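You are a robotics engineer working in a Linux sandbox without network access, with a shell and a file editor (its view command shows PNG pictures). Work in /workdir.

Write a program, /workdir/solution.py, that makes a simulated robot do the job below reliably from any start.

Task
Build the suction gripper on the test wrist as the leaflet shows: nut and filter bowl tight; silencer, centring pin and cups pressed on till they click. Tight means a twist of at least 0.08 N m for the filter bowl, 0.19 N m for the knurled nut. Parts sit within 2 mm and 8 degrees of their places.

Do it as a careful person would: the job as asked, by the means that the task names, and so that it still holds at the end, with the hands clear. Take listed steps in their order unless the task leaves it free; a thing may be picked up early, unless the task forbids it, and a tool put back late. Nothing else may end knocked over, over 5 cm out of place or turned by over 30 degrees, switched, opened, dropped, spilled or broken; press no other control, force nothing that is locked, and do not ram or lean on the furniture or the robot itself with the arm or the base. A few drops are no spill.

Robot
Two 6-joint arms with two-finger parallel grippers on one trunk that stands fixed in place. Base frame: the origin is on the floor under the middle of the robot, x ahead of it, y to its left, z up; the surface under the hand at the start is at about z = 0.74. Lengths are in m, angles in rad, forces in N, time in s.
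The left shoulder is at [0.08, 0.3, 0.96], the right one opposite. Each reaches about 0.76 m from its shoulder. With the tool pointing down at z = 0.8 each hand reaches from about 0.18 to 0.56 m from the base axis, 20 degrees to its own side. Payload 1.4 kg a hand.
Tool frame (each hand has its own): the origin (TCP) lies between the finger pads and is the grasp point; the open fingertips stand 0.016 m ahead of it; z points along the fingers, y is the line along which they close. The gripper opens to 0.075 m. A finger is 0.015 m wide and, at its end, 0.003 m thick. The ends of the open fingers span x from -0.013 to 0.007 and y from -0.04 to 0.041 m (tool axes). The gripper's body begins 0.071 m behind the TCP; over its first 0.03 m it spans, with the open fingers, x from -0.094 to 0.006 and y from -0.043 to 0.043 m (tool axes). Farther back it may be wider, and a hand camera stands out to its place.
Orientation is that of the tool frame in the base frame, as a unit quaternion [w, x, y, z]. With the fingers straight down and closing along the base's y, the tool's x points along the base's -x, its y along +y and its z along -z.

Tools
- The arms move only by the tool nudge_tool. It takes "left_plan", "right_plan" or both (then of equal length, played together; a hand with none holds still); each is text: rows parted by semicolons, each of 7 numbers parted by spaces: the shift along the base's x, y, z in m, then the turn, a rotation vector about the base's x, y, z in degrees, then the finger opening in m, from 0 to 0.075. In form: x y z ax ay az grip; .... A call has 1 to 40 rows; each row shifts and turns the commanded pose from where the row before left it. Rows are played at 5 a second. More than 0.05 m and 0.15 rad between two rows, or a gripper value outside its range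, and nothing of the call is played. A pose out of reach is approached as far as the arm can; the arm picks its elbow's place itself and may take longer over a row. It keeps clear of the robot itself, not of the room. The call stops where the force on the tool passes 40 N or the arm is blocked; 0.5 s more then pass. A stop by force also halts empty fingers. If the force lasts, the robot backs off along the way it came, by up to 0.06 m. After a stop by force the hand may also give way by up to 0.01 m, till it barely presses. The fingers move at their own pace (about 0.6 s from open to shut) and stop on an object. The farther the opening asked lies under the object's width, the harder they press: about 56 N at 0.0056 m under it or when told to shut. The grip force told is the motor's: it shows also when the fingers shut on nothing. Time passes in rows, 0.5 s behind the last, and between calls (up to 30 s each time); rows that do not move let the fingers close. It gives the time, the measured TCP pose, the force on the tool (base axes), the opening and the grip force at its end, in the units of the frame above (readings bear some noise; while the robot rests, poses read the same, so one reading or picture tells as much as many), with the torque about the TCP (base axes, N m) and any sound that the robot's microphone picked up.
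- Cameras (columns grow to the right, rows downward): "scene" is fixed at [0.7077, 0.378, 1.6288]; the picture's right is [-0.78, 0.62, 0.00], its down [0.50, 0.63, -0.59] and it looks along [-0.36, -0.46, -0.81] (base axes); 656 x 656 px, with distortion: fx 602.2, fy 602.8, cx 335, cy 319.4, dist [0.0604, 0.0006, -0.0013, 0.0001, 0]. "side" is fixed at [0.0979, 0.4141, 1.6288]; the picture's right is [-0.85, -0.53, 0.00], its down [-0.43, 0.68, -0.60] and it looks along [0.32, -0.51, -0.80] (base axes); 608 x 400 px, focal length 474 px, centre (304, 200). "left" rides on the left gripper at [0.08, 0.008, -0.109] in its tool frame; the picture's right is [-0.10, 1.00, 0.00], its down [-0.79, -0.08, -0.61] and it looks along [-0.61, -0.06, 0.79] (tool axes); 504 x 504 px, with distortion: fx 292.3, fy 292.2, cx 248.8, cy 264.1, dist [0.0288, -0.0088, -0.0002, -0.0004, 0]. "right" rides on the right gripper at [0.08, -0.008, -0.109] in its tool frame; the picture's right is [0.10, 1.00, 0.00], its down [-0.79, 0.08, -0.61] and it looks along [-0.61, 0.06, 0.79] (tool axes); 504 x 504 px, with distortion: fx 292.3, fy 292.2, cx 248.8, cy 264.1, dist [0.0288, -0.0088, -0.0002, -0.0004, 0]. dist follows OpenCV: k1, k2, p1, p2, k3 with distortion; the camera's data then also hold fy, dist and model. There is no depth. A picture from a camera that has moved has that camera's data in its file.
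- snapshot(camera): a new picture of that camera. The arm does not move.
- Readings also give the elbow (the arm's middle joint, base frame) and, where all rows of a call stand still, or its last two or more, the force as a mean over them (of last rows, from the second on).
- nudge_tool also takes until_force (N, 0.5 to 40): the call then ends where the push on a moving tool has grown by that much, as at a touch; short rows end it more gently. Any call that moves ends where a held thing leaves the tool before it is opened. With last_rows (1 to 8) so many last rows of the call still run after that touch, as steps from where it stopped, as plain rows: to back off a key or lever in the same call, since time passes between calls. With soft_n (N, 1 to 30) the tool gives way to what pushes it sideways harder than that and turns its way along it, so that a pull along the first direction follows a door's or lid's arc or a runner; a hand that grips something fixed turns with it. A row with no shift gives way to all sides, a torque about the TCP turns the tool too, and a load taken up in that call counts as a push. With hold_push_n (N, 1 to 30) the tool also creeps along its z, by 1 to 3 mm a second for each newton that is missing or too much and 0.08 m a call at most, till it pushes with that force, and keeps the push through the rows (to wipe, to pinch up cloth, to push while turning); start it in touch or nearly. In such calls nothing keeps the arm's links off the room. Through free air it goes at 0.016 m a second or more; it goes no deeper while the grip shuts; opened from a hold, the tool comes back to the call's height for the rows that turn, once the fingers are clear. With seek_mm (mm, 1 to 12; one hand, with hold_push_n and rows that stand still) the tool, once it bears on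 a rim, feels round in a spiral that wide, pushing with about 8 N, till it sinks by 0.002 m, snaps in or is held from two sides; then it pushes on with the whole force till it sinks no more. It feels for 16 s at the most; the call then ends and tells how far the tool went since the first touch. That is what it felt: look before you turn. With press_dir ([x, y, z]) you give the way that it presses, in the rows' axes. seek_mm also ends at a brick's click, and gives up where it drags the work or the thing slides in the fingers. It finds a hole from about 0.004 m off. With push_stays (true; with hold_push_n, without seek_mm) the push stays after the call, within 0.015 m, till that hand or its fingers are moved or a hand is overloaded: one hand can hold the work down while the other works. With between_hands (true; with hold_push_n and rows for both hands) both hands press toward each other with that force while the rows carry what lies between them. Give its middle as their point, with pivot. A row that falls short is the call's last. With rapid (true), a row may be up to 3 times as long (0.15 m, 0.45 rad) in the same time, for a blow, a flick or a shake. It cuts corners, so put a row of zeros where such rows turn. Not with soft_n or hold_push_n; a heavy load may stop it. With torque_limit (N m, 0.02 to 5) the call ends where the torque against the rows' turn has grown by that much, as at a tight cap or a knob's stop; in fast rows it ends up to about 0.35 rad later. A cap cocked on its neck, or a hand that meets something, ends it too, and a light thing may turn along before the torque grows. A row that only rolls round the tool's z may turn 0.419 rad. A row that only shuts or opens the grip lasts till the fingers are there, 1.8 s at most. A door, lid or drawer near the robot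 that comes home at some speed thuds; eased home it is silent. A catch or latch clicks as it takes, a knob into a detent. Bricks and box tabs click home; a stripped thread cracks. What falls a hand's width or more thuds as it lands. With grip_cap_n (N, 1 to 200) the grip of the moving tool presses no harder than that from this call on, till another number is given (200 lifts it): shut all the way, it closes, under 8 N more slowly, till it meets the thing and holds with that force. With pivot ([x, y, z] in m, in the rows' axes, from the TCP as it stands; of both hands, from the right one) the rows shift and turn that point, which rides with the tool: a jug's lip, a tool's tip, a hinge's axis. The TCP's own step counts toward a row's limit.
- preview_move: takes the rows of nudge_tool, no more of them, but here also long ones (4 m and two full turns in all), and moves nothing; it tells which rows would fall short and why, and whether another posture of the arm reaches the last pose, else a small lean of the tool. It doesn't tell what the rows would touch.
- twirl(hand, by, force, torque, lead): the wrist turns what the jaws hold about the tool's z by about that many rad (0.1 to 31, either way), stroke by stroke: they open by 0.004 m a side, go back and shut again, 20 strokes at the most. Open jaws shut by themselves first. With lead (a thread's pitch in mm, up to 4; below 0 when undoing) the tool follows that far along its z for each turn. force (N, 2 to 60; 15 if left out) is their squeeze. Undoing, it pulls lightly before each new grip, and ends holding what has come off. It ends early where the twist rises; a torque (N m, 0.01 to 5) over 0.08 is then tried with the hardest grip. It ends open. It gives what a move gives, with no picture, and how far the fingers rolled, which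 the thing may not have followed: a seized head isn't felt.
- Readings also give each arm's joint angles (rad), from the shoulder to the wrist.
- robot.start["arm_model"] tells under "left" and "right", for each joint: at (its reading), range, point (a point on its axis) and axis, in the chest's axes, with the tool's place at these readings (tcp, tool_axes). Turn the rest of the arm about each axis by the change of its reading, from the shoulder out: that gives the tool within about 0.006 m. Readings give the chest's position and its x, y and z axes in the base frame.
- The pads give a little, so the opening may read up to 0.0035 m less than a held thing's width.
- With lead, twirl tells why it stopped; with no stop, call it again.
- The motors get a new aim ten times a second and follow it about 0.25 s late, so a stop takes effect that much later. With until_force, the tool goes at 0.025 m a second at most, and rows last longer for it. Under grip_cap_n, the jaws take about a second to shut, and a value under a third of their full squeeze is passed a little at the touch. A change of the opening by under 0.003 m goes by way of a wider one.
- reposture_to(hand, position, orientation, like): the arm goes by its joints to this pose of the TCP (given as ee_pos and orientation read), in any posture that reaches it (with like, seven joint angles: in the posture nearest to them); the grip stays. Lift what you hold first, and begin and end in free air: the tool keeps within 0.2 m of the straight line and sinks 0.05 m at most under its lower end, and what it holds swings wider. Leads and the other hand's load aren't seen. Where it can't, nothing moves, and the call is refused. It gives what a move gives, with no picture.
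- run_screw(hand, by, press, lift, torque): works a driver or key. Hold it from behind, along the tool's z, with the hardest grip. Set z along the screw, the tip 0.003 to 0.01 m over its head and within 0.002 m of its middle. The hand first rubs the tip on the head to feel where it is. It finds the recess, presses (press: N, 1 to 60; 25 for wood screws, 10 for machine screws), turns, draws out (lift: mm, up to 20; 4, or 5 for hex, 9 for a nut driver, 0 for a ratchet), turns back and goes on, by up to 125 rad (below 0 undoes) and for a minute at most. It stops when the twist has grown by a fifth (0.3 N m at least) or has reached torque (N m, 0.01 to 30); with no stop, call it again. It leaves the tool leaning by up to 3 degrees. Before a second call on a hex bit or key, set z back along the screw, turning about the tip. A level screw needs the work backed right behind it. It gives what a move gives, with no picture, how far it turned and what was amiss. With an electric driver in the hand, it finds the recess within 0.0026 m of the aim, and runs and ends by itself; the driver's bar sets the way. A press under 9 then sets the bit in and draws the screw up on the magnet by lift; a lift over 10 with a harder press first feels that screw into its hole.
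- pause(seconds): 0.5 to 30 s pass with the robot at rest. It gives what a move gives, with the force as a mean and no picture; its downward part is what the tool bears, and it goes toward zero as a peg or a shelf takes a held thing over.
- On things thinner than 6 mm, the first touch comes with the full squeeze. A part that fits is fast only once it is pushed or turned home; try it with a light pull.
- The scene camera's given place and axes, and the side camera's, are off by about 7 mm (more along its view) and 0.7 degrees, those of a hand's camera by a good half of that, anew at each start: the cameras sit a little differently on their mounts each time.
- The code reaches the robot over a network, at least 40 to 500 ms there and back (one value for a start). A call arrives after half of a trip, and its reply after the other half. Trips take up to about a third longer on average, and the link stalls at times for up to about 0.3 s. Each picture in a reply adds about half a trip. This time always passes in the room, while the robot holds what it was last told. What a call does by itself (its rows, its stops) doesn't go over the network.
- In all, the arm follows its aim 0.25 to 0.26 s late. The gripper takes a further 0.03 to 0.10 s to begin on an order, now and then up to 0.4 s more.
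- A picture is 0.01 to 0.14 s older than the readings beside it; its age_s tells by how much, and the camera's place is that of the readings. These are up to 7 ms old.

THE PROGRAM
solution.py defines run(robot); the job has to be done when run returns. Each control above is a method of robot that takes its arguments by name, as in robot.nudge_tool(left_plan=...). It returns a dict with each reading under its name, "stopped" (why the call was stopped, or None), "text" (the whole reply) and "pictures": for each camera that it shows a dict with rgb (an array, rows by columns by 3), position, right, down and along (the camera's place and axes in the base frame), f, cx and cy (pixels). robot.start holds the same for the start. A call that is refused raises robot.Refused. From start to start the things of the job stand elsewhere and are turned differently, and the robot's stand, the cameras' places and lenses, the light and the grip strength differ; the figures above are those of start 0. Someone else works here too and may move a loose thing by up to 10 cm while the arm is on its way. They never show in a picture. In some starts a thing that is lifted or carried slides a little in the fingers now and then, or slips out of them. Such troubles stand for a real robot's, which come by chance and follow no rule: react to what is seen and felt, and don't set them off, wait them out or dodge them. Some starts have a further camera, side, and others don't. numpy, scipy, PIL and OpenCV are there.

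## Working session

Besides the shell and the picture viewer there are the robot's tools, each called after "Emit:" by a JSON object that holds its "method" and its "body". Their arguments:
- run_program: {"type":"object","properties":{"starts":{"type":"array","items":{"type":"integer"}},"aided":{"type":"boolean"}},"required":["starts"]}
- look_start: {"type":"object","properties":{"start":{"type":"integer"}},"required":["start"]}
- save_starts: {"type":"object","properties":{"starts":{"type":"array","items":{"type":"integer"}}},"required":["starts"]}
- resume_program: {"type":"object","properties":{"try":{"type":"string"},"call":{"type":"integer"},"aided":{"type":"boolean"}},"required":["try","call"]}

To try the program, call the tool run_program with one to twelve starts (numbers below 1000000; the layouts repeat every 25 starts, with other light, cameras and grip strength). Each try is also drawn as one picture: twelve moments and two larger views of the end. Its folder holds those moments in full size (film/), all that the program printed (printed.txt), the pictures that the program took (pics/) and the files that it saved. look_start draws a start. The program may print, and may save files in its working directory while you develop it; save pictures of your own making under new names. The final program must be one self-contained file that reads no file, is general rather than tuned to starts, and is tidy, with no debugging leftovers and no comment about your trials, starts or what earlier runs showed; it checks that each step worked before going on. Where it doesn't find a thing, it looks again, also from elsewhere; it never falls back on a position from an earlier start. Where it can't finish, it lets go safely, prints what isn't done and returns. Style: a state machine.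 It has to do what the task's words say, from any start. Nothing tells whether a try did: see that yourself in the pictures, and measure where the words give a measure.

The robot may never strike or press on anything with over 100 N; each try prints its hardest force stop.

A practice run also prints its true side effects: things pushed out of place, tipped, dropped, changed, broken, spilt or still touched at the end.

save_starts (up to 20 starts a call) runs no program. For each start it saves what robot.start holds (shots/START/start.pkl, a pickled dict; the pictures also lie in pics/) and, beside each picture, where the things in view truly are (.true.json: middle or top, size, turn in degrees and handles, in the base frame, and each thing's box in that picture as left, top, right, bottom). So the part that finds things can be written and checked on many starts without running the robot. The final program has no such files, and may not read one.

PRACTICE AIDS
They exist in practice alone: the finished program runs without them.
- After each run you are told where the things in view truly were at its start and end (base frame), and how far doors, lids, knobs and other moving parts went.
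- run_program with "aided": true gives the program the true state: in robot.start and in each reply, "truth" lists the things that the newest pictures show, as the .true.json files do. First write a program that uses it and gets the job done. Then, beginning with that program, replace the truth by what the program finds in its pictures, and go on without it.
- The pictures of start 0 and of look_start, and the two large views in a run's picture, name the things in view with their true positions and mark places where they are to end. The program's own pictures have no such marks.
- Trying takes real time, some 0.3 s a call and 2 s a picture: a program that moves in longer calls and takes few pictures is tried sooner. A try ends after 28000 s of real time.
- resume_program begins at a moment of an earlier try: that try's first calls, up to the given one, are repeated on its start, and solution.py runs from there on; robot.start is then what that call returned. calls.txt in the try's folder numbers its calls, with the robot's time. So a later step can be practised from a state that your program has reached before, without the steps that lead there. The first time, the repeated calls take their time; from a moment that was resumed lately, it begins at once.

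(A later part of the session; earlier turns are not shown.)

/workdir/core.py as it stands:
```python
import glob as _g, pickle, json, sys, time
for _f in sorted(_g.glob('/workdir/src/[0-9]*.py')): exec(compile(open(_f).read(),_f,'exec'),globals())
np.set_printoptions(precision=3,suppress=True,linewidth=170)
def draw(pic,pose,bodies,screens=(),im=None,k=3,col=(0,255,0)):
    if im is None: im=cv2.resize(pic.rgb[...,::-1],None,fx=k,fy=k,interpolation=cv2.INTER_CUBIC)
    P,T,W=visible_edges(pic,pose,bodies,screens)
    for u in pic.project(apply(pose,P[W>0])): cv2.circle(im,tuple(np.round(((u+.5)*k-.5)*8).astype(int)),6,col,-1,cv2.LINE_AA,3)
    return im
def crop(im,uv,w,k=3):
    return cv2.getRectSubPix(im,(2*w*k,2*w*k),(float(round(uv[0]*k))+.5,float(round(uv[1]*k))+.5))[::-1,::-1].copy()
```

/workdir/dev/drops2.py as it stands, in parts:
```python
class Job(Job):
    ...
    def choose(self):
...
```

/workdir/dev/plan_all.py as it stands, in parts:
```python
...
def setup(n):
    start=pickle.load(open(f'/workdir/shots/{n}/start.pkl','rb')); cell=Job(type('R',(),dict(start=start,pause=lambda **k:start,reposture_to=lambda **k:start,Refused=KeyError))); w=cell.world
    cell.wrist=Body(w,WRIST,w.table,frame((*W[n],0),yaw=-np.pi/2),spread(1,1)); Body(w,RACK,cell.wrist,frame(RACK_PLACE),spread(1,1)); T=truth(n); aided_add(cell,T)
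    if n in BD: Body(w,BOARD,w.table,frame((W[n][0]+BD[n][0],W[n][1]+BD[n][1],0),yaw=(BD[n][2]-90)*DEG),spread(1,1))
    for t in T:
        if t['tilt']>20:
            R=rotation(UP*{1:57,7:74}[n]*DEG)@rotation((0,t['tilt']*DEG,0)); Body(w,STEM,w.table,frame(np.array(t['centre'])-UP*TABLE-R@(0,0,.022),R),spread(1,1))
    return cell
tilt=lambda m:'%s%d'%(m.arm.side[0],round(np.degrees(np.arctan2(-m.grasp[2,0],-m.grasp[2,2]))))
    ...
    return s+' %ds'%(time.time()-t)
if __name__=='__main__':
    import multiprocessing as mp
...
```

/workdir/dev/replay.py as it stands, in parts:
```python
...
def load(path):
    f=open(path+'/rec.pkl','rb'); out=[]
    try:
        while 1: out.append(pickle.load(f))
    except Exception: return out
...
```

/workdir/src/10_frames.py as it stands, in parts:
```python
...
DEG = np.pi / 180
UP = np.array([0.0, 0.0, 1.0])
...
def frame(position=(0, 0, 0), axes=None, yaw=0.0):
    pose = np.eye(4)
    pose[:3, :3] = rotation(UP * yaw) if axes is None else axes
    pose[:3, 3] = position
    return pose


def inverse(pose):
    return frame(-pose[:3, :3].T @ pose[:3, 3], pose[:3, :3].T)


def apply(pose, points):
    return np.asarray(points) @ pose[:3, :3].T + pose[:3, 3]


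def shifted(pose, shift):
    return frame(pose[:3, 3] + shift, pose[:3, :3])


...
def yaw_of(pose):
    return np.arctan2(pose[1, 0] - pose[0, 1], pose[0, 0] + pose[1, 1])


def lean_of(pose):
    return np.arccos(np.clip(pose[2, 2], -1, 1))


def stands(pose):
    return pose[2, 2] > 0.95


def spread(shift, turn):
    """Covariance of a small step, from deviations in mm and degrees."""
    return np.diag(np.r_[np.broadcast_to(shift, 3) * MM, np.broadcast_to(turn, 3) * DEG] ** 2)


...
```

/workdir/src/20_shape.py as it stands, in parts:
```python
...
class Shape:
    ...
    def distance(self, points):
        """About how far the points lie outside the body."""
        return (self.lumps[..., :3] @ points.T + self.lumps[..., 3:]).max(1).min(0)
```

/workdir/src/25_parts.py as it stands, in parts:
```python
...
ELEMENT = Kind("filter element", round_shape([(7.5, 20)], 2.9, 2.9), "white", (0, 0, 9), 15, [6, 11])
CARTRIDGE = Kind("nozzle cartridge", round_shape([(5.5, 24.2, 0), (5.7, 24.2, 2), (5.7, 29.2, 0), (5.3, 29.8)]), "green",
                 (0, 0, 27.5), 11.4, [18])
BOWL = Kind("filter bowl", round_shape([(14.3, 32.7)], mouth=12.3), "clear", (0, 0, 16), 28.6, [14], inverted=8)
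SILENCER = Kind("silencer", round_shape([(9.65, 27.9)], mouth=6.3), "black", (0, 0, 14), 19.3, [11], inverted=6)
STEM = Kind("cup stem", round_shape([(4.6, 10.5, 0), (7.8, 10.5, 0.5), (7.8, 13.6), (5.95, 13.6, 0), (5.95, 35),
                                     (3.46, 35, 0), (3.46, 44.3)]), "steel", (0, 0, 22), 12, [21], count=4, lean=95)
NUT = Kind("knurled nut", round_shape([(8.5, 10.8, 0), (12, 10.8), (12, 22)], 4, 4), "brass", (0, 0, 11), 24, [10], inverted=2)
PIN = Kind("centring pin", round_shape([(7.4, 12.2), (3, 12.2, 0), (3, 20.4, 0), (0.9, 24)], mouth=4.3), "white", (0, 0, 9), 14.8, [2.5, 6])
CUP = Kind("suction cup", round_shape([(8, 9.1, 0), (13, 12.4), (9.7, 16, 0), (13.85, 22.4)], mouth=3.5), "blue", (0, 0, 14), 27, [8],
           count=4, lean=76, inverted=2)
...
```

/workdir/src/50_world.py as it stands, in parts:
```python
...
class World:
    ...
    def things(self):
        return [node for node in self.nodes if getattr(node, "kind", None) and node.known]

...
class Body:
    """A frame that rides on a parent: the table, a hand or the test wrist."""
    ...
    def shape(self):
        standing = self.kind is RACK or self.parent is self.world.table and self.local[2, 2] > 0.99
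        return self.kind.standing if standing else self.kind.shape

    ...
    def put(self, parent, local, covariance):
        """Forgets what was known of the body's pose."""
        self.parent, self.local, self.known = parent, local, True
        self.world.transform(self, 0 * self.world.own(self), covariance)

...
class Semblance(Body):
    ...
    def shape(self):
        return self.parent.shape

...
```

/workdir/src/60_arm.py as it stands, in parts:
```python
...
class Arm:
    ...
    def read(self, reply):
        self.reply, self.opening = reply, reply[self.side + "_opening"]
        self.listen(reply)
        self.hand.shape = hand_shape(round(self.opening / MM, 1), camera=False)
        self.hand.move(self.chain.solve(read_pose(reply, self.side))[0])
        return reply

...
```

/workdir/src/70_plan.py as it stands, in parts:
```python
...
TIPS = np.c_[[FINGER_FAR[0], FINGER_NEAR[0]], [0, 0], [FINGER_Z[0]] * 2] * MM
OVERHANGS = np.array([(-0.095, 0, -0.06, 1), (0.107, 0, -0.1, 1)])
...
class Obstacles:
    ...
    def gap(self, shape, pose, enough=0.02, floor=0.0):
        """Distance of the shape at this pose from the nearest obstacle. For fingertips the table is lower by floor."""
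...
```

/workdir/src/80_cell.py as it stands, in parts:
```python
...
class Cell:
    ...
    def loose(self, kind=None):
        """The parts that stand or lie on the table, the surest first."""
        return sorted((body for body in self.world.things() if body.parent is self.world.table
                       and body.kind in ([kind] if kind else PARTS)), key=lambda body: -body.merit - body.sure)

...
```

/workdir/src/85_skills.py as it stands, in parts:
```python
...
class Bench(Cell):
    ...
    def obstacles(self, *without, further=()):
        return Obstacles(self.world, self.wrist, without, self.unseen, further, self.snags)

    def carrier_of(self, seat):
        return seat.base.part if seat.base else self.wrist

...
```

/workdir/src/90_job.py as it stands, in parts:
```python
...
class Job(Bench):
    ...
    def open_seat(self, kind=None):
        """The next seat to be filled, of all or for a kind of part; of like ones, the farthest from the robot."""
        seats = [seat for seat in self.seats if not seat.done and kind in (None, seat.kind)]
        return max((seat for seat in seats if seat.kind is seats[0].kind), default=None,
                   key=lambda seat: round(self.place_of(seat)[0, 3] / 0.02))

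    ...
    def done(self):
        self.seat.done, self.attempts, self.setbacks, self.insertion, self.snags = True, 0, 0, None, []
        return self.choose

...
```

```bash
cd /workdir && cat > dev/plan_lying.py <<'E'
import sys
exec(open('/workdir/dev/plan_all.py').read().split("if __name__")[0])
KINDS=[ELEMENT,CARTRIDGE,BOWL,SILENCER,STEM,NUT,PIN,CUP]
def case(a):
    n,ki,seed=a; kind=KINDS[ki]; rng=np.random.default_rng(seed*100+ki)
    c=setup(n); w=c.world; c.unseen=0; t=time.time()
    for b in w.things(): b.sure=True
    # build up to this kind
    while (seat:=c.open_seat()).kind is not kind:
        ps=c.loose(seat.kind); part=ps[0] if ps else Body(w,seat.kind,w.table,frame(),spread(1,1))
        part.put(c.carrier_of(seat),seat.local,spread(1,1)); part.seat=seat; seat.part=part; c.seat=seat; c.done()
    ps=c.loose(kind); part=ps[0] if ps else Body(w,kind,w.table,frame(),spread(1,1)); part.sure=True
    inv=len(kind.rests)>2 and seed%3==0
    for other in ps[1:]: other.known=False
    while True:
        p=np.r_[c.wrist.pose[:2,3]+rng.uniform((-.22,-.25),(.12,.3)),0]
        pose=frame(p,yaw=rng.uniform(0,7))@kind.rests[2 if inv else 1]
        if c.obstacles(part).gap(kind.shape,shifted(w.table.pose@pose,UP*.003),.02,.1)>.002 and all(o.shape.distance(apply(inverse(o.pose)@w.table.pose@pose,kind.shape.corners)).min()>.006 for o in w.things() if o is not part): break
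    part.put(w.table,pose,spread(1,1)); s='%2d %-5s %s(%.2f %.2f %d)'%(n,kind.name.split()[-1][:5],'I' if inv else 'L',p[0],p[1],yaw_of(pose)/DEG)
    c.early=[part]; c.hints=[]; c.missing=lambda:[]; c.unsure=lambda:[]
    for k in range(7):
        try: c.choose(); m=c.move
        except GiveUp: s+=' NONE'; break
        s+=' %s%s:%.0f%s'%('*'*(c.part is not part),tilt(m),m.cost,'H' if m.home else '>' if stands(m.goal) else '_')
        if m.home: break
        c.part.local=inverse(w.table.pose)@m.goal; c.early=[p for p in c.early if p is not c.part or not stands(p.pose)]
    else: s+=' LOOP'
    return s+' %ds'%(time.time()-t)
if __name__=='__main__':
    import multiprocessing as mp
    ks=[int(k) for k in sys.argv[1].split(',')]; N=int(sys.argv[2])
    for s in mp.Pool(2).imap(case,[([2,6,10,11,14,18,19,20,24,9][seed%10],k,seed) for k in ks for seed in range(N)]): print(s,flush=True)
E
export OMP_NUM_THREADS=1 OPENBLAS_NUM_THREADS=1; time python dev/plan_lying.py 0,1,2,3,4,5,6,7 4
```

```text
 2 eleme L(0.28 -0.01 6) r85:3_ r85:3_ r85:3_ r85:3_ r85:3_ r85:3_ r85:3_ LOOP 30s
 6 eleme L(0.56 -0.02 115) l-45:4_ r50:5> r20:1H 9s
10 eleme L(0.49 -0.19 11) NONE 5s
11 eleme L(0.44 0.03 -153) l50:6> r15:1H 4s
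 2 cartr L(0.45 0.07 57) l55:4> r15:1H 2s
 6 cartr L(0.59 -0.16 -45) *r20:1> NONE 16s
10 cartr L(0.61 -0.26 -164) *r15:1> NONE 14s
11 cartr L(0.41 -0.24 139) r-90:3_ r-90:3_ r-90:3_ r-90:3_ r-90:3_ r-90:3_ r-90:3_ LOOP 32s
 2 bowl  I(0.36 -0.29 0) r-130:5_ l-45:4> r15:0H 8s
 6 bowl  L(0.33 -0.03 -29) l95:2_ l95:2_ l95:2_ l95:2_ l95:2_ l95:2_ l95:2_ LOOP 25s
10 bowl  L(0.46 -0.09 85) l-45:3> r15:0H 1s
11 bowl  I(0.53 0.04 0) l-130:5_ l95:2_ l50:2> r15:0H 11s
 2 silen I(0.30 -0.32 0) r-130:6_ r85:3_ r50:4> r15:1H 14s
 6 silen L(0.38 -0.23 72) r105:3_ r50:4> r15:1H 8s
10 silen L(0.35 -0.38 -14) r90:4_ r50:4> r15:1H 6s
11 silen I(0.42 0.11 0) r-130:6_ r90:3_ r50:4> r15:1H 14s
 2 stem  L(0.59 -0.17 31) NONE 6s
 6 stem  L(0.56 0.03 86) l-50:4> r15:0H 2s
10 stem  L(0.46 -0.11 -111) r-50:4> r10:0H 2s
11 stem  L(0.33 -0.35 136) r-100:3_ r55:4> r15:0H 8s
 2 nut   I(0.55 -0.01 0) NONE 11s
 6 nut   L(0.49 0.19 38) l95:2_ l50:3> r15:0H 6s
10 nut   L(0.58 -0.43 -29) *r10:2> NONE 18s
11 nut   I(0.52 0.03 0) *l35:2> NONE 43s
 2 pin   L(0.40 0.09 -106) r-75:13_ r-85:12_ r-85:12_ r-85:12_ r-85:12_ r-85:12_ r-85:12_ LOOP 53s
 6 pin   L(0.61 -0.33 49) r115:13_ r95:12_ r95:12_ r95:12_ r95:12_ r95:12_ r95:12_ LOOP 50s
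10 pin   L(0.57 -0.34 39) r100:14_ r95:12_ r95:12_ r95:12_ r95:12_ r95:12_ r95:12_ LOOP 32s
11 pin   L(0.29 -0.19 59) r90:13_ r95:12_ r95:12_ r95:12_ r95:12_ r95:12_ r95:12_ LOOP 45s
 2 cup   I(0.49 0.04 0) NONE 17s
 6 cup   L(0.41 0.19 67) l46:3> r15:0H 4s
10 cup   L(0.37 -0.28 -5) r101:2_ r51:3> r15:0H 6s
11 cup   I(0.49 0.02 0) NONE 17s
real	4m40.900s
user	8m29.149s
sys	0m20.564s
```

```bash
cd /workdir && for s in 78 83 85 87; do echo "#### $s"; grep -E "TROUBLE" runs/026_start$s/log.txt | grep -v dropped | cut -c1-100 | awk '{n=$1; $1="";$2="";$3="";$4=""; a[$0]=a[$0]" "n} END{for(k in a) print k":"a[k]}' | cut -c1-200; done
```

```text
#### 78
    the hand doesn't get down to the filter element: 641 653 684 694 725 735 745 781 793 811 823 832 868 1047 1227
    the hand doesn't get down to the silencer: 142
    the filter bowl isn't where it was: 230
    the left arm fell short: 813
    the silencer isn't where it was: 125
#### 83
    the cup stem isn't where it was: 3255
    the hand doesn't get down to the knurled nut: 683
    stopped in row 7 (right hand): the held thing left the tool; the commanded p: 336
    the filter element isn't where it was: 3409
    the fingers missed the nozzle cartridge: 1127 1260 1530 2371
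    a place is out of reach: 747
#### 85
    the fingers missed the nozzle cartridge: 1053 1143
#### 87
    the hand doesn't get down to the filter element: 3044 3370
```

```bash
cd /workdir && show(){ awk -v a=$2 -v b=$3 '$1>=a && $1<=b' runs/026_start$1/log.txt | cut -c1-190; echo; }; show 78 630 641; show 78 135 142;  show 78 112 125; show 85 1040 1053; show 83 1115 1127
```

```text
630 1126.2 # ends bowl lean 0 way 2.0
630 1126.2 # forget stem [0.435, -0.317, 0.751] False
630 1126.2   look  wris:+0.68/136/0 5/8 stem:-0.47/143/0 leaf:-0.78/78/0 rack:-0.69/156/0 
631 1129.8     follow travel_to 3 r lag [-5, -24, 11, 17, -5, -10] F [4.9, -1.3, -0.3] T [0.03, -0.08, 0.06] op 0.0/35  
632 1129.8 # ends bowl lean 0 way 2.0
632 1129.8   look   5/7 leaf:-0.75/77/0 rack:-0.69/156/0 
632 1129.8 ===== choose approach elem aside cost 3.4 left psi 47 [0.281, 0.132, 0.747]
633 1135.7     follow travel_to 9 r lag [13, -15, 13, 20, 14, 15] F [3.8, 0.5, 1.9] T [-0.07, 0.0, -0.05] op 0.0/36  
636 1141.2     follow travel_to 14 l lag [7, 21, -17, 21, -18, 9] F [-4.6, 2.6, 1.8] T [0.03, -0.12, -0.08] op 28.8/0  
637 1141.2   look elem:+0.73/102/0  4/4 true [0.289, 0.135, 0.748] [0.738, 0.757] yaw -76.0 tilt 90 err [ 2.1 -0.3  0.1]
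638 1143.4     follow take 4 l lag [-10, 26, -17, 23, -17, -12] F [-6.3, 1.2, 1.8] T [0.03, -0.06, -0.01] op 28.8/0  
639 1143.4   look elem:+0.57/102/0  3/3 true [0.289, 0.135, 0.748] [0.738, 0.757] yaw -76.0 tilt 90 err [ 1.  -0.5 -0.1]
640 1146.4     follow take 8 l lag [-5, 68, 3, -53, -13, -7] F [-3.3, 1.2, 11.4] T [0.35, -1.08, -0.13] op 28.8/0  
641 1146.4   look elem:+0.65/102/1  3/3 true [0.289, 0.135, 0.748] [0.738, 0.757] yaw -76.0 tilt 90 err [3.6 0.1 1.8]
641 1146.4 ===== TROUBLE the hand doesn't get down to the filter element

135 273.8 # ends sile lean 91 way 1.7
135 273.8   look  wris:+0.48/254/6 8/9 leaf:-0.48/92/0 
135 273.8 ===== choose approach sile aside cost 4.2 left psi 51 [0.412, 0.217, 0.75]
136 283.3     follow travel_to 13 l lag [7, 24, -20, 16, 23, 11] F [-2.2, 3.8, 2.2] T [-0.08, 0.05, 0.02] op 33.1/0  
137 283.3   look sile:+0.59/117/1  3/3 true [0.407, 0.204, 0.75] [0.736, 0.764] yaw -17.0 tilt 90 err [ 0.7 -0.9  0.1]
138 285.9     follow take 5 l lag [8, 22, 5, -10, 18, -9] F [0.3, 0.2, 1.3] T [0.0, 0.08, 0.05] op 33.1/0  
139 285.9   look sile:+0.56/117/0  4/4 true [0.407, 0.204, 0.75] [0.736, 0.764] yaw -17.0 tilt 90 err [ 0.4 -1.2  0.3]
140 288.6     follow take 6 l lag [5, 27, 16, -36, 2, -15] F [1.2, -2.1, 6.0] T [-0.76, 0.23, -0.05] op 32.7/0  
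141 290.3     inch trim 5 l lag [4, 30, 26, -57, -32, -22] F [1.4, -2.9, 9.4] T [-1.28, 0.31, -0.09] op 32.7/0  
142 290.3   look sile:+0.52/117/0  4/4 true [0.407, 0.204, 0.75] [0.736, 0.764] yaw -17.0 tilt 90 err [ 0.6 -1.  -0.9]
142 290.3 ===== TROUBLE the hand doesn't get down to the silencer

112 215.9   look sile:+0.86/67/0  4/4 true [0.36, 0.124, 0.75] [0.74, 0.76] yaw -15.0 tilt 90 err [ 1.7 -0.3 -0.8]
113 217.9     relax let_go 3 r lag [-1, 0, 3, -1, 0, 2] F [-0.2, 0.3, 1.0] T [-0.03, -0.01, 0.0] op 18.7/52  
114 218.9     set_grip let_go 1 r lag [-1, 0, 4, -1, 0, 2] F [0.6, -0.2, -0.5] T [0.0, 0.01, 0.03] op 24.8/0  
115 221.1     follow lift 7 r lag [8, -42, 3, -5, 9, 8] F [-0.7, -0.4, -2.2] T [0.03, -0.03, -0.07] op 24.8/0  
116 221.1   look sile:+0.73/96/15  4/4 true [0.361, 0.125, 0.75] [0.74, 0.76] yaw -15.0 tilt 90 err [2.6 4.  2.5]
116 221.1 ===== choose g  
116 221.1 ===== survey []
117 224.7     follow travel_to 9 r lag [-9, -35, -10, 10, -15, -16] F [0.4, -1.4, -3.1] T [0.09, -0.02, 0.04] op 0.0/40  
118 224.7 # forget sile [0.366, 0.14, 0.744] True
118 224.7 # new sile [0.366, 0.137, 0.749] tilt 90 merit 0.69 yaw -15.0 tilt 90 err [ 1.3 -1.1 -1.6]
118 224.7   look   5/6 sile:-0.21/116/6 
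119 228.5     follow travel_to 8 r lag [9, -31, 17, -16, 12, 16] F [4.0, 9.1, -0.3] T [-0.05, 0.03, -0.11] op 0.0/40  
120 228.5 # ends sile lean 90 way 1.0
120 228.5   look   4/4 
120 228.5 ===== choose approach sile aside cost 2.7 left psi 85 [0.365, 0.137, 0.749]
121 240.6     follow travel_to 21 r lag [12, -15, 19, 8, -7, -13] F [3.9, -1.0, 1.7] T [-0.01, -0.06, 0.07] op 0.0/41  
124 248.4     follow travel_to 25 l lag [8, 19, -16, -10, 13, -10] F [-3.3, 4.7, 1.1] T [0.0, 0.09, 0.05] op 32.9/0  
125 248.4   look sile:-0.01/148/0 wris:+0.51/95/0 5/6 true [0.407, 0.204, 0.75] [0.736, 0.764] yaw -17.0 tilt 90 err [-45.2 -80.4  -1. ]
125 248.4 ===== TROUBLE the silencer isn't where it was

1040 1670.0     set_grip let_go 1 r lag [3, -4, -1, -10, 2, 2] F [1.4, -1.3, -0.5] T [0.07, 0.05, -0.01] op 17.8/0  
1041 1672.0     follow lift 7 r lag [-1, -25, -18, 11, -7, -4] F [-0.7, -0.2, -2.2] T [0.01, -0.07, 0.03] op 17.8/0  
1042 1672.0 # ends bowl lean 0 way 2.0
1042 1672.0   look cart:+0.61/122/1  3/3 true [0.317, -0.609, 0.746] [0.739, 0.753] yaw -150.0 tilt 90 err [-2.8  0.5 -0.2]
1042 1672.0 ===== choose approach cart aside cost 1.8 right psi -42 [0.322, -0.621, 0.745]
1043 1676.6     follow travel_to 14 r lag [-5, 21, 2, -15, -9, 7] F [-0.2, 0.6, 2.1] T [0.09, 0.03, 0.02] op 25.9/0  
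1044 1676.6 # ends bowl lean 0 way 2.0
1044 1676.6   look cart:+0.51/119/4  3/3 true [0.317, -0.609, 0.746] [0.739, 0.753] yaw -150.0 tilt 90 err [-2.9  0.9  0.9]
1045 1678.5     follow take 5 r lag [-7, 21, 11, -28, -10, 8] F [-0.2, -0.5, 2.7] T [0.11, -0.02, 0.02] op 25.9/0  
1046 1678.5 # ends bowl lean 0 way 2.0
1046 1678.5   look cart:+0.63/102/3  3/3 true [0.317, -0.609, 0.746] [0.739, 0.753] yaw -150.0 tilt 90 err [-5.4  6.4  0.1]
1047 1682.6     follow take 15 r lag [7, 18, -18, 17, 9, 10] F [-2.0, 3.4, 1.2] T [-0.09, -0.07, -0.04] op 25.9/0  
1048 1684.2     inch trim 5 r lag [7, 17, -23, 28, -7, 8] F [-1.8, 4.2, 1.4] T [0.04, -0.12, -0.04] op 25.9/0  
1049 1684.2 # ends bowl lean 0 way 2.0
1049 1684.2   look cart:+0.60/110/1  3/3 true [0.317, -0.609, 0.746] [0.739, 0.753] yaw -150.0 tilt 90 err [-6.6  9.9 -0.5]
1050 1686.2     inch trim 5 r lag [8, 22, -16, 17, 15, 13] F [-2.5, 5.3, 1.0] T [-0.06, -0.01, -0.05] op 25.9/0  
1051 1687.8     inch trim 5 r lag [8, 19, -11, -9, 9, 13] F [-1.1, 2.9, 2.7] T [0.06, 0.06, -0.05] op 25.9/0  
1052 1689.0     relax grip 3 r lag [3, -3, -4, -4, 0, 2] F [-0.7, 1.4, 0.0] T [0.03, 0.05, -0.02] op 25.9/0  
1053 1690.0     set_grip relax 1 r lag [2, 16, -3, -13, -1, 3] F [-1.6, 2.2, 1.5] T [0.02, 0.04, 0.02] op 0.2/39  
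1053 1690.0 ===== TROUBLE the fingers missed the nozzle cartridge

1115 2152.5   look cart:+0.57/112/2 wris:+0.50/533/2 9/11 bowl:-0.27/212/3 rack:-0.27/53/0 true [0.409, -0.059, 0.746] [0.739, 0.753] yaw 60.0 tilt 90 err [-9.3  2.3 -1.6]
1115 2152.5 ===== choose approach cart aside cost 1.2 right psi -32 [0.41, -0.061, 0.734]
1116 2156.6     follow travel_to 4 r lag [6, 22, -18, 14, 17, 18] F [-5.5, -3.6, 0.1] T [0.0, -0.07, -0.06] op 25.7/0  
1117 2156.6   look cart:+0.68/93/0 wris:+0.55/417/0 9/11 bowl:-0.31/205/0 rack:-0.25/52/0 true [0.409, -0.059, 0.746] [0.739, 0.753] yaw 60.0 tilt 90 err [-9.7  3.9 -0.7]
1117 2156.6 ===== choose approach cart aside cost 1.0 right psi -29 [0.409, -0.057, 0.734]
1118 2161.3     follow travel_to 5 r lag [7, 19, -18, 15, 16, 16] F [-6.6, -3.1, 1.5] T [-0.04, -0.07, -0.06] op 25.7/0  
1119 2161.3 # forget bowl [0.322, -0.016, 0.758] True
1119 2161.3   look cart:+0.72/112/0 wris:+0.53/638/0 6/7 bowl:-0.29/217/0 true [0.409, -0.059, 0.746] [0.739, 0.753] yaw 60.0 tilt 90 err [-9.7  3.  -0.5]
1120 2164.8     follow take 5 r lag [9, 20, 10, -18, 16, 18] F [-1.4, -1.0, 2.1] T [-0.07, -0.02, -0.04] op 25.7/0  
1121 2164.8   look cart:+0.69/99/0 wris:+0.53/471/0 6/6 true [0.409, -0.059, 0.746] [0.739, 0.753] yaw 60.0 tilt 90 err [-9.9  3.3 -1.1]
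1122 2167.4     follow take 6 r lag [9, 20, 20, -22, 14, 14] F [0.8, 0.1, 2.5] T [-0.02, 0.04, -0.02] op 25.7/0  
1123 2169.1     inch trim 5 r lag [7, 19, 11, -10, -10, -10] F [0.2, 1.4, 1.4] T [0.04, 0.1, 0.03] op 25.7/0  
1124 2170.7     inch trim 5 r lag [6, 20, -15, 11, 12, -8] F [-5.6, -2.4, 0.9] T [0.0, -0.07, 0.05] op 25.7/0  
1125 2170.7   look cart:+0.60/110/0 wris:+0.49/314/1 6/6 true [0.409, -0.059, 0.746] [0.739, 0.753] yaw 60.0 tilt 90 err [-9.4  3.2 -1.8]
1126 2173.0     relax grip 3 r lag [5, -4, 2, -4, 4, 6] F [0.7, 2.3, 0.1] T [-0.01, 0.05, -0.03] op 25.7/0  
1127 2174.1     set_grip relax 1 r lag [6, 13, 1, -7, -9, 7] F [-0.2, 0.4, 1.1] T [0.02, 0.11, -0.02] op 0.2/44  
1127 2174.1 ===== TROUBLE the fingers missed the nozzle cartridge
```

```bash
cd /workdir && cat > /tmp/c.py <<'E'
exec(open('/workdir/core.py').read())
import pickle
def views(run):
    f=open(f'/workdir/runs/{run}/views.pkl','rb'); V={}
    while True:
        try: v=pickle.load(f); V[v[0]]=v
        except EOFError: return V
for run,ns in (('026_start78',[142,641,653,684,694,725,735,745,781,793,823,868,1047,1227]),('026_start83',[683]),('026_start87',[3044,3370])):
    V=views(run)
    for n in ns:
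        v=V[n]; P=v[4]; part=[b for b in v[5] if b[2]][0]
        print(n,'tilt %.1f side %.1f'%(np.degrees(np.arcsin(-P[2,0])),np.degrees(np.arcsin(P[2,1]))),'TCP h %.1f'%((P[2,3]-.74)*1e3),'tips',((apply(P,TIPS)[:,2]-.74)*1e3).round(1),'over',(((P[2]@OVERHANGS.T)-.74)*1e3).round(1),'part lean %.0f z %.1f'%(lean_of(part[1])/DEG,(part[1][2,3]-.74)*1e3))
E
python /tmp/c.py; cat src/20_shape.py | head -120
```

```text
142 tilt -42.0 side -0.1 TCP h 24.3 tips [ 9.4 16.4] over [  5.4 170.2] part lean 89 z 8.9
641 tilt -51.3 side 0.0 TCP h 40.9 tips [27.5 35.7] over [  4.2 186.9] part lean 86 z 9.1
653 tilt -44.6 side 0.2 TCP h 29.2 tips [14.7 22.1] over [  5.2 175.5] part lean 91 z 8.4
684 tilt -44.3 side 0.2 TCP h 28.6 tips [14.  21.4] over [  5.1 174.9] part lean 98 z 8.5
694 tilt -44.3 side 0.3 TCP h 28.5 tips [14.  21.3] over [  5.2 174.8] part lean 91 z 8.7
725 tilt -40.3 side 0.2 TCP h 21.8 tips [ 6.7 13.5] over [  6.1 167.2] part lean 94 z 7.5
735 tilt -49.3 side 0.9 TCP h 37.9 tips [24.1 32.1] over [  5.  184.2] part lean 85 z 9.8
745 tilt -42.0 side 0.1 TCP h 24.1 tips [ 9.3 16.3] over [  5.1 170. ] part lean 96 z 7.8
781 tilt -50.1 side 0.1 TCP h 38.9 tips [25.2 33.3] over [  4.4 185.1] part lean 82 z 8.8
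793 tilt -40.4 side 0.2 TCP h 21.4 tips [ 6.3 13.1] over [  5.6 166.9] part lean 94 z 7.9
823 tilt -44.5 side 1.0 TCP h 29.2 tips [14.7 22. ] over [  5.3 175.5] part lean 90 z 7.3
868 tilt -42.8 side -0.5 TCP h 26.3 tips [11.5 18.7] over [  5.7 172.3] part lean 91 z 8.7
# ---------------------------------------------------------------- solid models

FACES = 20


def circle(radius, at=(0, 0), count=None, start=0.0, sweep=2 * np.pi):
    count = count or int(np.clip(5 * radius, 14, 80))
    angles = start + sweep * (np.arange(count) + 0.5) / count
    return np.c_[np.cos(angles), np.sin(angles)] * radius + at


def rounded_box(half_x, half_y, radius):
    corners = [(1, 1), (-1, 1), (-1, -1), (1, -1)]
    angles = np.linspace(0, np.pi / 2, 4)
    return np.vstack([np.c_[np.cos(angles + k * np.pi / 2), np.sin(angles + k * np.pi / 2)] * radius
                      + (sx * (half_x - radius), sy * (half_y - radius))
                      for k, (sx, sy) in enumerate(corners)])


def at_height(points, z):
    return np.c_[points, np.full(len(points), float(z))]


class Shape:
    """The edges that a body shows and the convex lumps that it hides things with. Built in mm."""

    def __init__(self):
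        self.edges, self.walls, self.lumps, self.corners = [], [], [], []

    def edge(self, points, tangents, weight=1.0):
        self.edges.append(np.c_[points * MM, unit(tangents), np.full(len(points), weight)])
        return self

    def line(self, a, b, weight=1.0, pitch=2.0):
        a, b = np.array(a, float), np.array(b, float)
        count = max(1, int(round(np.linalg.norm(b - a) / pitch)))
        along = (np.arange(count)[:, None] + 0.5) / count
        return self.edge(a + along * (b - a), np.tile(b - a, (count, 1)), weight)

    def ring(self, radius, z, at=(0, 0), weight=1.0):
        points = circle(radius, at)
        return self.edge(at_height(points, z), np.cross(UP, at_height(points - at, 0)), weight)

    def outline(self, polygon, z, weight=1.0):
        for a, b in zip(at_height(polygon, z), np.roll(at_height(polygon, z), -1, axis=0)):
            self.line(a, b, weight)
        return self

    def lump(self, points):
        planes = ConvexHull(points).equations
        planes = planes[np.unique(planes.round(3) + 0.0, axis=0, return_index=True)[1]]
        self.lumps.append(np.resize(planes * (1, 1, 1, MM), (FACES, 4)))
        self.corners.append(np.asarray(points) * MM)
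        return self

    def prism(self, polygon, low, high):
        return self.lump(np.vstack([at_height(polygon, low), at_height(polygon, high)]))

    def turned(self, profile, at=(0, 0), weight=1.0):
        """A body of revolution from (radius, height[, weight of its ring]) corners, bottom up."""
        for corner in profile:
            if corner[2:] != (0,):
                self.ring(corner[0], corner[1], at, weight * (corner[2:] or (1,))[0])
        for (r0, z0, *_), (r1, z1, *_) in zip(profile, profile[1:]):
            if z1 - z0 > 0.2:
                count = max(1, int(round((z1 - z0) / 1.3)))
                along = (np.arange(count) + 0.5) / count
                self.walls += [(at[0] * MM, at[1] * MM, (r0 + s * (r1 - r0)) * MM, (z0 + s * (z1 - z0)) * MM,
                                (r1 - r0) / (z1 - z0), weight) for s in along]
                self.lump(np.vstack([at_height(circle(r0, at, 16), z0), at_height(circle(r1, at, 16), z1)]))
        return self

    def done(self):
        self.edges = np.vstack(self.edges) if self.edges else np.zeros((0, 7))
        self.walls = np.array(self.walls).reshape(-1, 6)
        self.lumps = np.array(self.lumps)
        self.pieces, self.corners = self.corners, np.vstack(self.corners)
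        self.middle = (self.corners.min(0) + self.corners.max(0)) / 2
        self.size = np.linalg.norm(self.corners - self.middle, axis=1).max()
        self.height = self.corners[:, 2].max()
        self.radius = np.linalg.norm(self.corners[:, :2], axis=1).max()
        sides = [self.walls[::3, [0, 1, 3]] + self.walls[::3, 2:3] * (x, y, 0) for x, y in circle(1, count=6)]
        self.skin = np.vstack([self.edges[::3, :3]] + sides)
        return self

    def outline_from(self, eye):
        """Edge points, their tangents and weights, with the round walls' contours as seen from eye."""
        centre, radius, z, slope, weight = self.walls[:, :2], *self.walls[:, 2:].T
        toward = eye[:2] - centre
        cosine = (radius + slope * (eye[2] - z)) / np.maximum(np.linalg.norm(toward, axis=1), 1e-9)
        rows = [self.edges]
        for side in (-1, 1):
            angle = np.arctan2(toward[:, 1], toward[:, 0]) + side * np.arccos(np.clip(cosine, -1, 1))
            out = np.c_[np.cos(angle), np.sin(angle)]
            rows.append(np.c_[centre + out * radius[:, None], z, unit(np.c_[out * slope[:, None], np.ones(len(z))]),
                              weight * (np.abs(cosine) < 0.98)])
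        rows = np.vstack(rows)
        return rows[:, :3], rows[:, 3:6], rows[:, 6]

    def hides(self, eye, points, margin):
        """Which points the body, grown by margin, hides from eye."""
        hidden = np.zeros(len(points), bool)
        rays = points - eye
        along = np.clip(rays @ (self.middle - eye) / (rays ** 2).sum(1), 0, 1)
        near = np.linalg.norm(eye + along[:, None] * rays - self.middle, axis=1) < self.size + max(margin, 0)
        if near.any():
            start = (self.lumps[..., :3] @ eye + self.lumps[..., 3] - margin)[..., None]
            rate = self.lumps[..., :3] @ rays[near].T
            crossing = -start / np.where(np.abs(rate) < 1e-12, 1e-12, rate)
            enter = np.where(rate <= -1e-12, crossing, 0).max(1)
            leave = np.where(rate > -1e-12, crossing, 1).min(1)
            hidden[near] = (enter < leave).any(0)
        return hidden

    def distance(self, points):
        """About how far the points lie outside the body."""
        return (self.lumps[..., :3] @ points.T + self.lumps[..., 3:]).max(1).min(0)
Traceback (most recent call last):
  File "/tmp/c.py", line 11, in <module>
    v=V[n]; P=v[4]; part=[b for b in v[5] if b[2]][0]
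      ~^^^
KeyError: 1047
```

```bash
cd /workdir && cat src/35_search.py; sed -n 95,216p src/30_picture.py
```

```text
# ---------------------------------------------------------------- searching a picture

def colours(picture, mat):
    """Masks of the parts' colours, judged against the colour of the mat."""
    light = cv2.GaussianBlur(np.log(picture.rgb.astype(np.float32) + 12), (0, 0), 1.0)
    light -= np.median(light[::2, ::2][mat | (mat.sum() < 200)], axis=0)
    red, green, blue = np.moveaxis(light, 2, 0)
    bright, warm, greenish = (red + green + blue) / 3, red - blue, green - (red + blue) / 2
    plain = (warm > -0.25) & (warm < 0.5) & (np.abs(greenish) < 0.12)
    return {"red": (warm > 0.4) & (greenish < 0.04), "brass": (warm > 0.4) & (greenish > 0.1 * warm),
            "green": (warm > -0.25) & (warm < 0.45) & (greenish > 0.14), "blue": warm < -0.28,
            "black": plain & (bright < -0.4), "white": plain & (warm > 0.08) & (bright > -0.25),
            "clear": plain & (bright > -0.3), "steel": plain, "mat": plain & (warm < 0.07) & (bright > -0.6)}


def right_way_round(picture, kind, pose):
    """How much (-1 to 1) the shade in a plain tube's mouth speaks for this pose in the camera, not for its reverse."""
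    def shade(end):
        eye = inverse(end)[:3, 3]
        if kind is not BOWL and eye[2] > 0:
            return max(0.06, 0.25 * facing ** 2)
        sweep, inward = 1.8 if kind is BOWL else 2 * np.pi, np.arctan2(*(-np.sign(eye[2]) * eye[1::-1]))
        arc = at_height(circle(PLAIN_TUBES[kind], count=20, start=inward - sweep / 2, sweep=sweep), 0)
        outside, inside = picture.sample(picture.project(apply(end, [1.28 * arc, 0.66 * arc]))).mean(2)
        return np.median(outside - inside)

    facing = abs(unit(inverse(pose)[:3, 3] - kind.shape.middle)[2])
    return np.clip((shade(pose) - shade(pose @ kind.flip)) / 0.06, -1, 1) * (facing > 0.4)


class Template:
    """The edges to look for when a thing rests in some way, about the point that has its telling colour."""

    def __init__(self, kind, rest):
        self.kind, self.rest, self.mark = kind, rest, apply(rest, kind.mark)
        self.upright = abs(rest[2, 2]) > 0.99
        self.shape = kind.standing if rest[2, 2] > 0.99 else kind.shape
        self.round = self.upright and not kind.period
        eye = apply(inverse(rest), self.mark + ((-0.17, 0, 0.23) if self.round else UP))
        points, tangents, weights = self.shape.outline_from(eye)
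        keep = np.flatnonzero((weights > 0.5) & ~self.shape.hides(eye, points, -0.15 * MM))
        self.edges = np.float32([apply(rest, points[keep]) - self.mark, tangents[keep] @ rest[:3, :3].T])
        self.few = self.edges[:, np.linspace(0, len(keep) - 1, 48 if self.upright else 32).astype(int)]
        reach = np.linalg.norm(self.edges[0, :, :2], axis=1).max()
        self.coarse = int(reach > 0.035)
        turns = (FACING - 10 * DEG, FACING + 12 * DEG) if kind in FIXTURES else (0, kind.period or 2 * np.pi)
        self.turns = np.arange(*turns, (6 if self.coarse else 4) * MM / reach)


@functools.lru_cache(None)
def templates_of(kind):
    return [Template(kind, rest) for rest in kind.rests]


class Search:
    """Looks for things on a region of the table, up to some distance, where the known ones leave a picture free.

    view is the table's pose in the camera, and doubt its covariance.
    """

    def __init__(self, picture, view, doubt, screens, region, distance):
        self.picture, self.view, self.doubt, self.screens = picture, view, doubt, screens
        self.region, self.distance, self.eye = region, distance, inverse(view)[:3, 3]
        self.free = ~picture.silhouette(screens, 2)
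        bare = self.free | picture.silhouette([body for body in screens if body[0] in (WRIST.standing, RACK.standing)], 2)
        edges = picture.edges * bare[..., None]
        self.edges = [cv2.GaussianBlur(edges, (0, 0), blur) for blur in (0.8, 2.0)]
        near = cv2.GaussianBlur(np.dstack([edges, np.hypot(edges[..., 0], edges[..., 1])])[::2, ::2], (0, 0), 3.5)
        self.busy = near[..., 2] - np.hypot(near[..., 0], near[..., 1]) > 0.012
        pixels = np.stack(np.meshgrid(*map(np.arange, picture.extent)), -1)[::2, ::2]
        self.rays = (picture.rays(pixels) @ view[:3, :3]).reshape(*pixels.shape[:2], 3)
        self.colours = colours(picture, self.free[::2, ::2] & self.spots(0.0)[1])
        self.busy &= cv2.blur(np.float32(self.colours["mat"] | ~self.free)[::2, ::2], (35, 35)) > 0.2

    def spots(self, height):
        """Where every other pixel's ray comes down to the height, and whether that is to be searched."""
        lengths = (height - self.eye[2]) / np.minimum(self.rays[..., 2], -1e-3)
        spots = self.eye + self.rays * lengths[..., None]
        return spots, self.region(spots[..., 0], spots[..., 1]) & (lengths < self.distance)

    def scores(self, edges, origins, axes, coarse=0):
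        """How well edge points and their tangents meet the picture, for each of many poses in the camera."""
        points, tangents = edges[:, None] @ np.float32(axes).reshape(-1, 3, 3).swapaxes(1, 2)
        points = np.float32(origins).reshape(-1, 1, 3) + points
        x, y = (tangents[..., k] * points[..., 2] - tangents[..., 2] * points[..., k] for k in (0, 1))
        seen = cv2.remap(self.edges[coarse], self.picture.project(points), None, cv2.INTER_LINEAR)
        return np.maximum((seen[..., 0] * (y * y - x * x) - seen[..., 1] * 2 * x * y) / (x * x + y * y + 1e-12), -0.2).mean(1)

    def propose(self, template):
        """The likeliest poses on the table."""
        spots, seeds = self.spots(template.mark[2])
        if template.kind not in FIXTURES:
            seeds &= (self.colours[template.kind.colour] & self.free)[::2, ::2] & (self.busy | bool(template.coarse))
        if template.coarse:
            seeds[1::2], seeds[:, 1::2] = False, False
        elif not template.upright:
            seeds &= np.indices(seeds.shape).sum(0) % 2 == 0
        spots, found = spots[seeds][::seeds.sum() // 20000 + 1], []
        if not len(spots):
            return found
        yaws = np.array([np.arctan2(*(spots - self.eye).T[1::-1])] if template.round else template.turns[:, None])
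        scores = np.array([self.scores(template.few, apply(self.view, spots), self.view[:3, :3] @ turn_about(2, yaw),
                                       template.coarse) for yaw in yaws])
        yaws, scores = np.broadcast_to(yaws, scores.shape)[scores.argmax(0), np.arange(len(spots))], scores.max(0)
        while len(found) <= template.kind.count and scores.max() > 0.21 - 0.06 * template.coarse:
            k = scores.argmax()
            found.append(frame(spots[k], yaw=yaws[k]))
            scores[np.linalg.norm(spots - spots[k], axis=1) < 0.012 + 0.02 * template.coarse] = 0
        return [pose @ frame(yaw=turn) @ frame(-template.mark) @ template.rest
                for pose in found for turn in ((0.0,) if template.upright else (0.0, np.pi))]

    def best_turn(self, template, pose):
        """The pose in the camera turned about its own axis to where its holes and pins fit best."""
        turns = np.arange(0, template.kind.period, 2 * DEG)
        edges = template.edges + np.float32([template.mark, (0, 0, 0)])[:, None]
        scores = self.scores(edges, pose[:3, 3], pose[:3, :3] @ turn_about(2, turns))
        return pose @ frame(yaw=turns[scores.argmax()])

    def on_mat(self, cover):
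        """How much of what lies round a patch of the picture is mat."""
        ring = (cv2.dilate(np.uint8(cover), disc(10)) > cv2.dilate(np.uint8(cover), disc(3))) & self.free
        return (self.colours["mat"] & ring).sum() / max(ring.sum(), 1)


class Find:
    """A proposal, fitted to the picture. Its merit tells how well it explains that."""

    def __init__(self, search, template, pose):
        self.kind, picture, model = template.kind, search.picture, [(template.shape, np.eye(4))]
        middle, guess = template.shape.middle * UP, search.view @ pose
        errors = about(middle, in_own_axes(pose, spread((12, 12, 2), (1, 1, 6) if template.upright else (11, 11, 7))))
        errors += adjoint(inverse(pose)) @ search.doubt @ adjoint(inverse(pose)).T
        widths = (4, 3, 2, 1.3, 0.9) if template.coarse else (2.5, 1.6, 1.2, 0.9)
        fit = Fit(picture, model, guess, errors, search.screens, widths=widths)
        if self.kind in (COUPLING, MANIFOLD):
            fit = Fit(picture, model, search.best_turn(template, fit.pose), errors, search.screens, widths=(1.3, 0.9))
        eye = inverse(fit.pose)[:3, 3]
        points, _, weights = template.shape.outline_from(eye)
        shown = fit.count / weights[~template.shape.hides(eye, points, -0.15 * MM)].sum()
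        self.cover = picture.silhouette([(template.shape, fit.pose)])
        self.merit = (fit.support + fit.weakest) / 2 * min(1, shown + 0.15) * (search.on_mat(self.cover) > 0.25)
        fitted = inverse(search.view) @ fit.pose
        axes = rotation(UP * yaw_of(fitted @ inverse(pose))) @ pose[:3, :3] if template.upright else fitted[:3, :3]
        ray = apply(fitted, middle) - search.eye
        self.fitted = fit.pose
        self.pose = frame(search.eye + ray * (apply(pose, middle) - search.eye)[2] / ray[2] - axes @ middle, axes)
    covers = [(shape, place, -0.15 * MM) for shape, place in bodies]
    covers += [(shape, inverse(pose) @ place, 0.8 * MM) for shape, place in screens]
    for shape, place, margin in covers:
        back = inverse(place)
        keep[keep] = ~shape.hides(apply(back, eye), apply(back, rows[keep, :3]), margin)
    return rows[:, :3], rows[:, 3:6], rows[:, 6] * keep


def edge_pixels(picture, pose, points, tangents):
    pixels = picture.project(apply(pose, points))
    along = unit(picture.project(apply(pose, points + 0.1 * MM * tangents)) - pixels)
    return pixels, along[:, ::-1] * (1, -1)


def nearest_edges(picture, pixels, normals, width):
    """Offset of the likeliest colour edge near each pixel, and how far it can be trusted (0 to 1)."""
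    offsets = np.arange(-np.ceil(2.5 * width + 1), np.ceil(2.5 * width + 1) + 0.1, 0.5)
    contrast = picture.contrast(pixels, normals, offsets)
    inner = contrast[:, 1:-1]
    peak = (inner >= contrast[:, :-2]) & (inner > contrast[:, 2:])
    strength = inner ** 2 / (inner ** 2 + FAINT_EDGE ** 2)
    score = peak * strength * inner ** 0.3 * np.exp(-0.5 * (offsets[1:-1] / (1.3 * width)) ** 2)
    best, row = score.argmax(1), np.arange(len(pixels))
    before, here, after = (contrast[row, best + k] for k in range(3))
    fraction = np.clip((before - after) / np.minimum(2 * (before - 2 * here + after), -1e-9), -0.5, 0.5)
    return offsets[best + 1] + 0.5 * fraction, (peak * strength)[row, best]


def shift_scores(picture, pixels, normals, weights, reach):
    """How well the edge points fit the picture for each whole shift of up to reach pixels."""
    scores = np.zeros((2 * reach + 1, 2 * reach + 1), np.float32)
    bins = np.round(np.arctan2(normals[:, 1], normals[:, 0]) * 8 / np.pi).astype(int) % 8
    for (u, v), k, weight in zip(np.round(pixels).astype(int) - reach, bins, weights):
        patch = picture.edge_maps[k][max(v, 0):max(v + len(scores), 0), max(u, 0):max(u + len(scores), 0)]
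        scores[max(-v, 0):, max(-u, 0):][:patch.shape[0], :patch.shape[1]] += np.float32(weight) * patch
    return scores / max(weights.sum(), 1e-9)


def pixel_rates(picture, pose, points):
    """How the pixels of the model's points move with a small step of the model: (n, 2, 6)."""
    seen = apply(pose, points)
    pixels = picture.project(seen)
    rates = np.stack([picture.project(seen + 1e-5 * axis) - pixels for axis in pose[:3, :3].T], -1) / 1e-5
    return np.concatenate([rates, np.cross(points[:, None], rates)], -1)


class Fit:
    """A model's pose in a camera, refined on the picture's edges from a guess of known covariance.

    support is the share of its edges that the picture bears out, weakest that share in the worst direction.
    """

    def __init__(self, picture, bodies, guess, covariance, screens=(), start=None, widths=(2.5, 1.5, 1.0, 0.7)):
        prior = np.linalg.inv(covariance)
        self.pose = guess if start is None else start
        self.info, self.covariance = np.zeros((6, 6)), covariance
        self.support, self.weakest, self.count = 0.0, 0.0, 0.0
        screens = [(shape, place) for shape, place in screens if may_hide(shape, place, bodies[0][0], self.pose)]
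        for width in widths:
            points, tangents, weights = visible_edges(picture, self.pose, bodies, screens)
            points, tangents, weights = (a[weights > 0] for a in (points, tangents, weights))
            if len(points) < 8:
                break
            pixels, normals = edge_pixels(picture, self.pose, points, tangents)
            offsets, trust = nearest_edges(picture, pixels, normals, width)
            rates = np.einsum("ni,nij->nj", normals, pixel_rates(picture, self.pose, points))
            pull = step_between(self.pose, guess)
            step = np.zeros(6)
            for _ in range(5):
                agree = 1 / (1 + ((offsets - rates @ step) / (0.7 * width)) ** 2) ** 1.5
                weight = weights * trust * agree / max(EDGE_NOISE, width) ** 2
                self.info = rates.T @ (weight[:, None] * rates)
                step = np.linalg.solve(self.info + prior, rates.T @ (weight * offsets) + prior @ pull)
            self.pose = nudged(self.pose, step)
            self.covariance = np.linalg.inv(self.info + prior)
            self.count = weights.sum()
            self.support = (weights * trust * agree).sum() / self.count
            met, asked = (normals.T * weights * trust * agree) @ normals, (normals.T * weights) @ normals + np.eye(2)
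            self.weakest = np.linalg.eigvals(np.linalg.solve(asked, met)).real.min()
        miss = step_between(self.pose, guess)
        self.surprise = miss @ prior @ miss


def likely_starts(picture, bodies, guess, covariance, screens=(), most=2):
    """Poses near the guess at which the model's edges best meet the picture's: a grid over the steps that change the
    model's look, and for each of them all the shifts of the whole."""
    points, tangents, weights = visible_edges(picture, guess, bodies, screens)
    keep = np.flatnonzero(weights > 0)
    if len(keep) < 8:
        return [guess]
    keep = keep[::len(keep) // 200 + 1]
    pixels, normals = edge_pixels(picture, guess, points[keep], tangents[keep])
    rates, weights = pixel_rates(picture, guess, points[keep]), weights[keep]
    rate = np.average(rates, axis=0, weights=weights)
    blur = rate @ covariance @ rate.T + 0.5 * np.eye(2)
    gain = covariance @ rate.T @ np.linalg.inv(blur)
    rest = np.linalg.cholesky(covariance - gain @ rate @ covariance)
    _, warps, ways = np.linalg.svd(np.einsum("ni,nij->nj", normals, rates) @ rest / np.sqrt(len(keep)), False)
    grids = [np.linspace(-2.4, 2.4, 2 * count + 1) * (count > 0) for count in np.minimum(warps[:3] * 1.2, 3).astype(int)]
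    reach = int(np.clip(3.5 * np.sqrt(blur.diagonal().max()), 4, 70))
    shifts = np.stack(np.meshgrid(*[np.arange(-reach, reach + 1)] * 2), -1)
    far = np.einsum("...i,ij,...j", shifts, np.linalg.inv(blur), shifts).astype(np.float32)
    steps, scores = [], []
    for amounts in sorted(itertools.product(*grids), key=np.linalg.norm)[:45]:
        steps.append(rest @ ways[:3].T @ amounts)
        scores.append(shift_scores(picture, pixels + rates @ steps[-1], normals, weights, reach)
                      - 0.005 * (far + float(np.dot(amounts, amounts))))
    best, scores = np.argmax(scores, axis=0), np.max(scores, axis=0)
    peaks = np.flatnonzero(scores == cv2.dilate(scores, np.ones((5, 5))))
    peaks = peaks[np.argsort(-scores.flat[peaks])[:most]]
    return [nudged(guess, steps[best.flat[k]] + gain @ shifts.reshape(-1, 2)[k]) for k in peaks]


def find(picture, bodies, guess, covariance, screens=(), most=2):
    """The best fit near the guess. If the nearest edges give a poor one, farther ones are tried."""
    starts, fits = likely_starts(picture, bodies, guess, covariance, screens, most), []
    for widths in ((2, 1.3, 1, 0.8), (4, 3, 2, 1.3, 1, 0.8)):
        fits += [Fit(picture, bodies, guess, covariance, screens, start, widths) for start in starts]
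        best = max(fits, key=lambda fit: fit.support - 0.002 * fit.surprise)
        if best.support > 0.5:
            break
    return best
```

```bash
cd /workdir && cat dev/rec.py | head -60; ls -la runs/026_start78 runs/026_start85| head -30
```

```text
import pickle as _pk, time as _tm
np.set_printoptions(precision=2,suppress=True,linewidth=200)
class Recorder:
    def __init__(s,robot):
        s._r=robot; s.start=robot.start; s.Refused=robot.Refused; s.n=0; s.time=robot.start['time']; s.truth=robot.start.get('truth')
        s._f=open('rec.pkl','wb'); _pk.dump(('start',{},robot.start),s._f)
    def __getattr__(s,name):
        def call(**k):
            r=getattr(s._r,name)(**k); s.n+=1; s.time=r.get('time',s.time); s.truth=r.get('truth',s.truth)
            _pk.dump((name,k,r),s._f); s._f.flush(); return r
        return call
_run=run
def run(robot):
    global REC,LOG
    REC=robot if type(robot).__name__=='Replay' else Recorder(robot); LOG=open('log.txt','w'); t=_tm.process_time()
    try: _run(REC)
    except Exception:
        import traceback; traceback.print_exc(file=LOG); print('CRASH',traceback.format_exc()[-200:])
    finally: print('calls',REC.n,'sim',REC.time,'cpu',round(_tm.process_time()-t)); LOG.close()
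def log(*a):
    print(REC.n,REC.time,*a,file=LOG,flush=True)
runs/026_start78:
total 372108
drwxr-xr-x  4 agent agent      4096 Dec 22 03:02 .
drwxr-xr-x 70 agent agent      4096 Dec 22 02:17 ..
-rw-r--r--  1 agent agent     31184 Jan  1  1970 calls.txt
drwxr-xr-x  2 agent agent      4096 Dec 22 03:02 film
-rw-r--r--  1 agent agent   1136933 Jan  1  1970 film.png
-rw-r--r--  1 agent agent    170597 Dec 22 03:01 log.txt
drwxr-xr-x  2 agent agent     36864 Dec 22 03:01 pics
-rw-r--r--  1 agent agent        30 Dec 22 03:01 printed.txt
-rw-r--r--  1 agent agent 377528008 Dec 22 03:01 rec.pkl
-rw-r--r--  1 agent agent    129446 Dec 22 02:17 solution.py
-rw-r--r--  1 agent agent   1962857 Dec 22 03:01 views.pkl

runs/026_start85:
total 808488
drwxr-xr-x  4 agent agent      4096 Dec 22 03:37 .
drwxr-xr-x 70 agent agent      4096 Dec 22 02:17 ..
-rw-r--r--  1 agent agent     62159 Jan  1  1970 calls.txt
drwxr-xr-x  2 agent agent      4096 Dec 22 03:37 film
-rw-r--r--  1 agent agent   1034798 Jan  1  1970 film.png
-rw-r--r--  1 agent agent    319400 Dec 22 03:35 log.txt
drwxr-xr-x  2 agent agent     73728 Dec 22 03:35 pics
-rw-r--r--  1 agent agent        31 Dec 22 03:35 printed.txt
-rw-r--r--  1 agent agent 822001111 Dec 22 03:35 rec.pkl
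-rw-r--r--  1 agent agent    129446 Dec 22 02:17 solution.py
-rw-r--r--  1 agent agent   4228370 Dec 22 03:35 views.pkl
```

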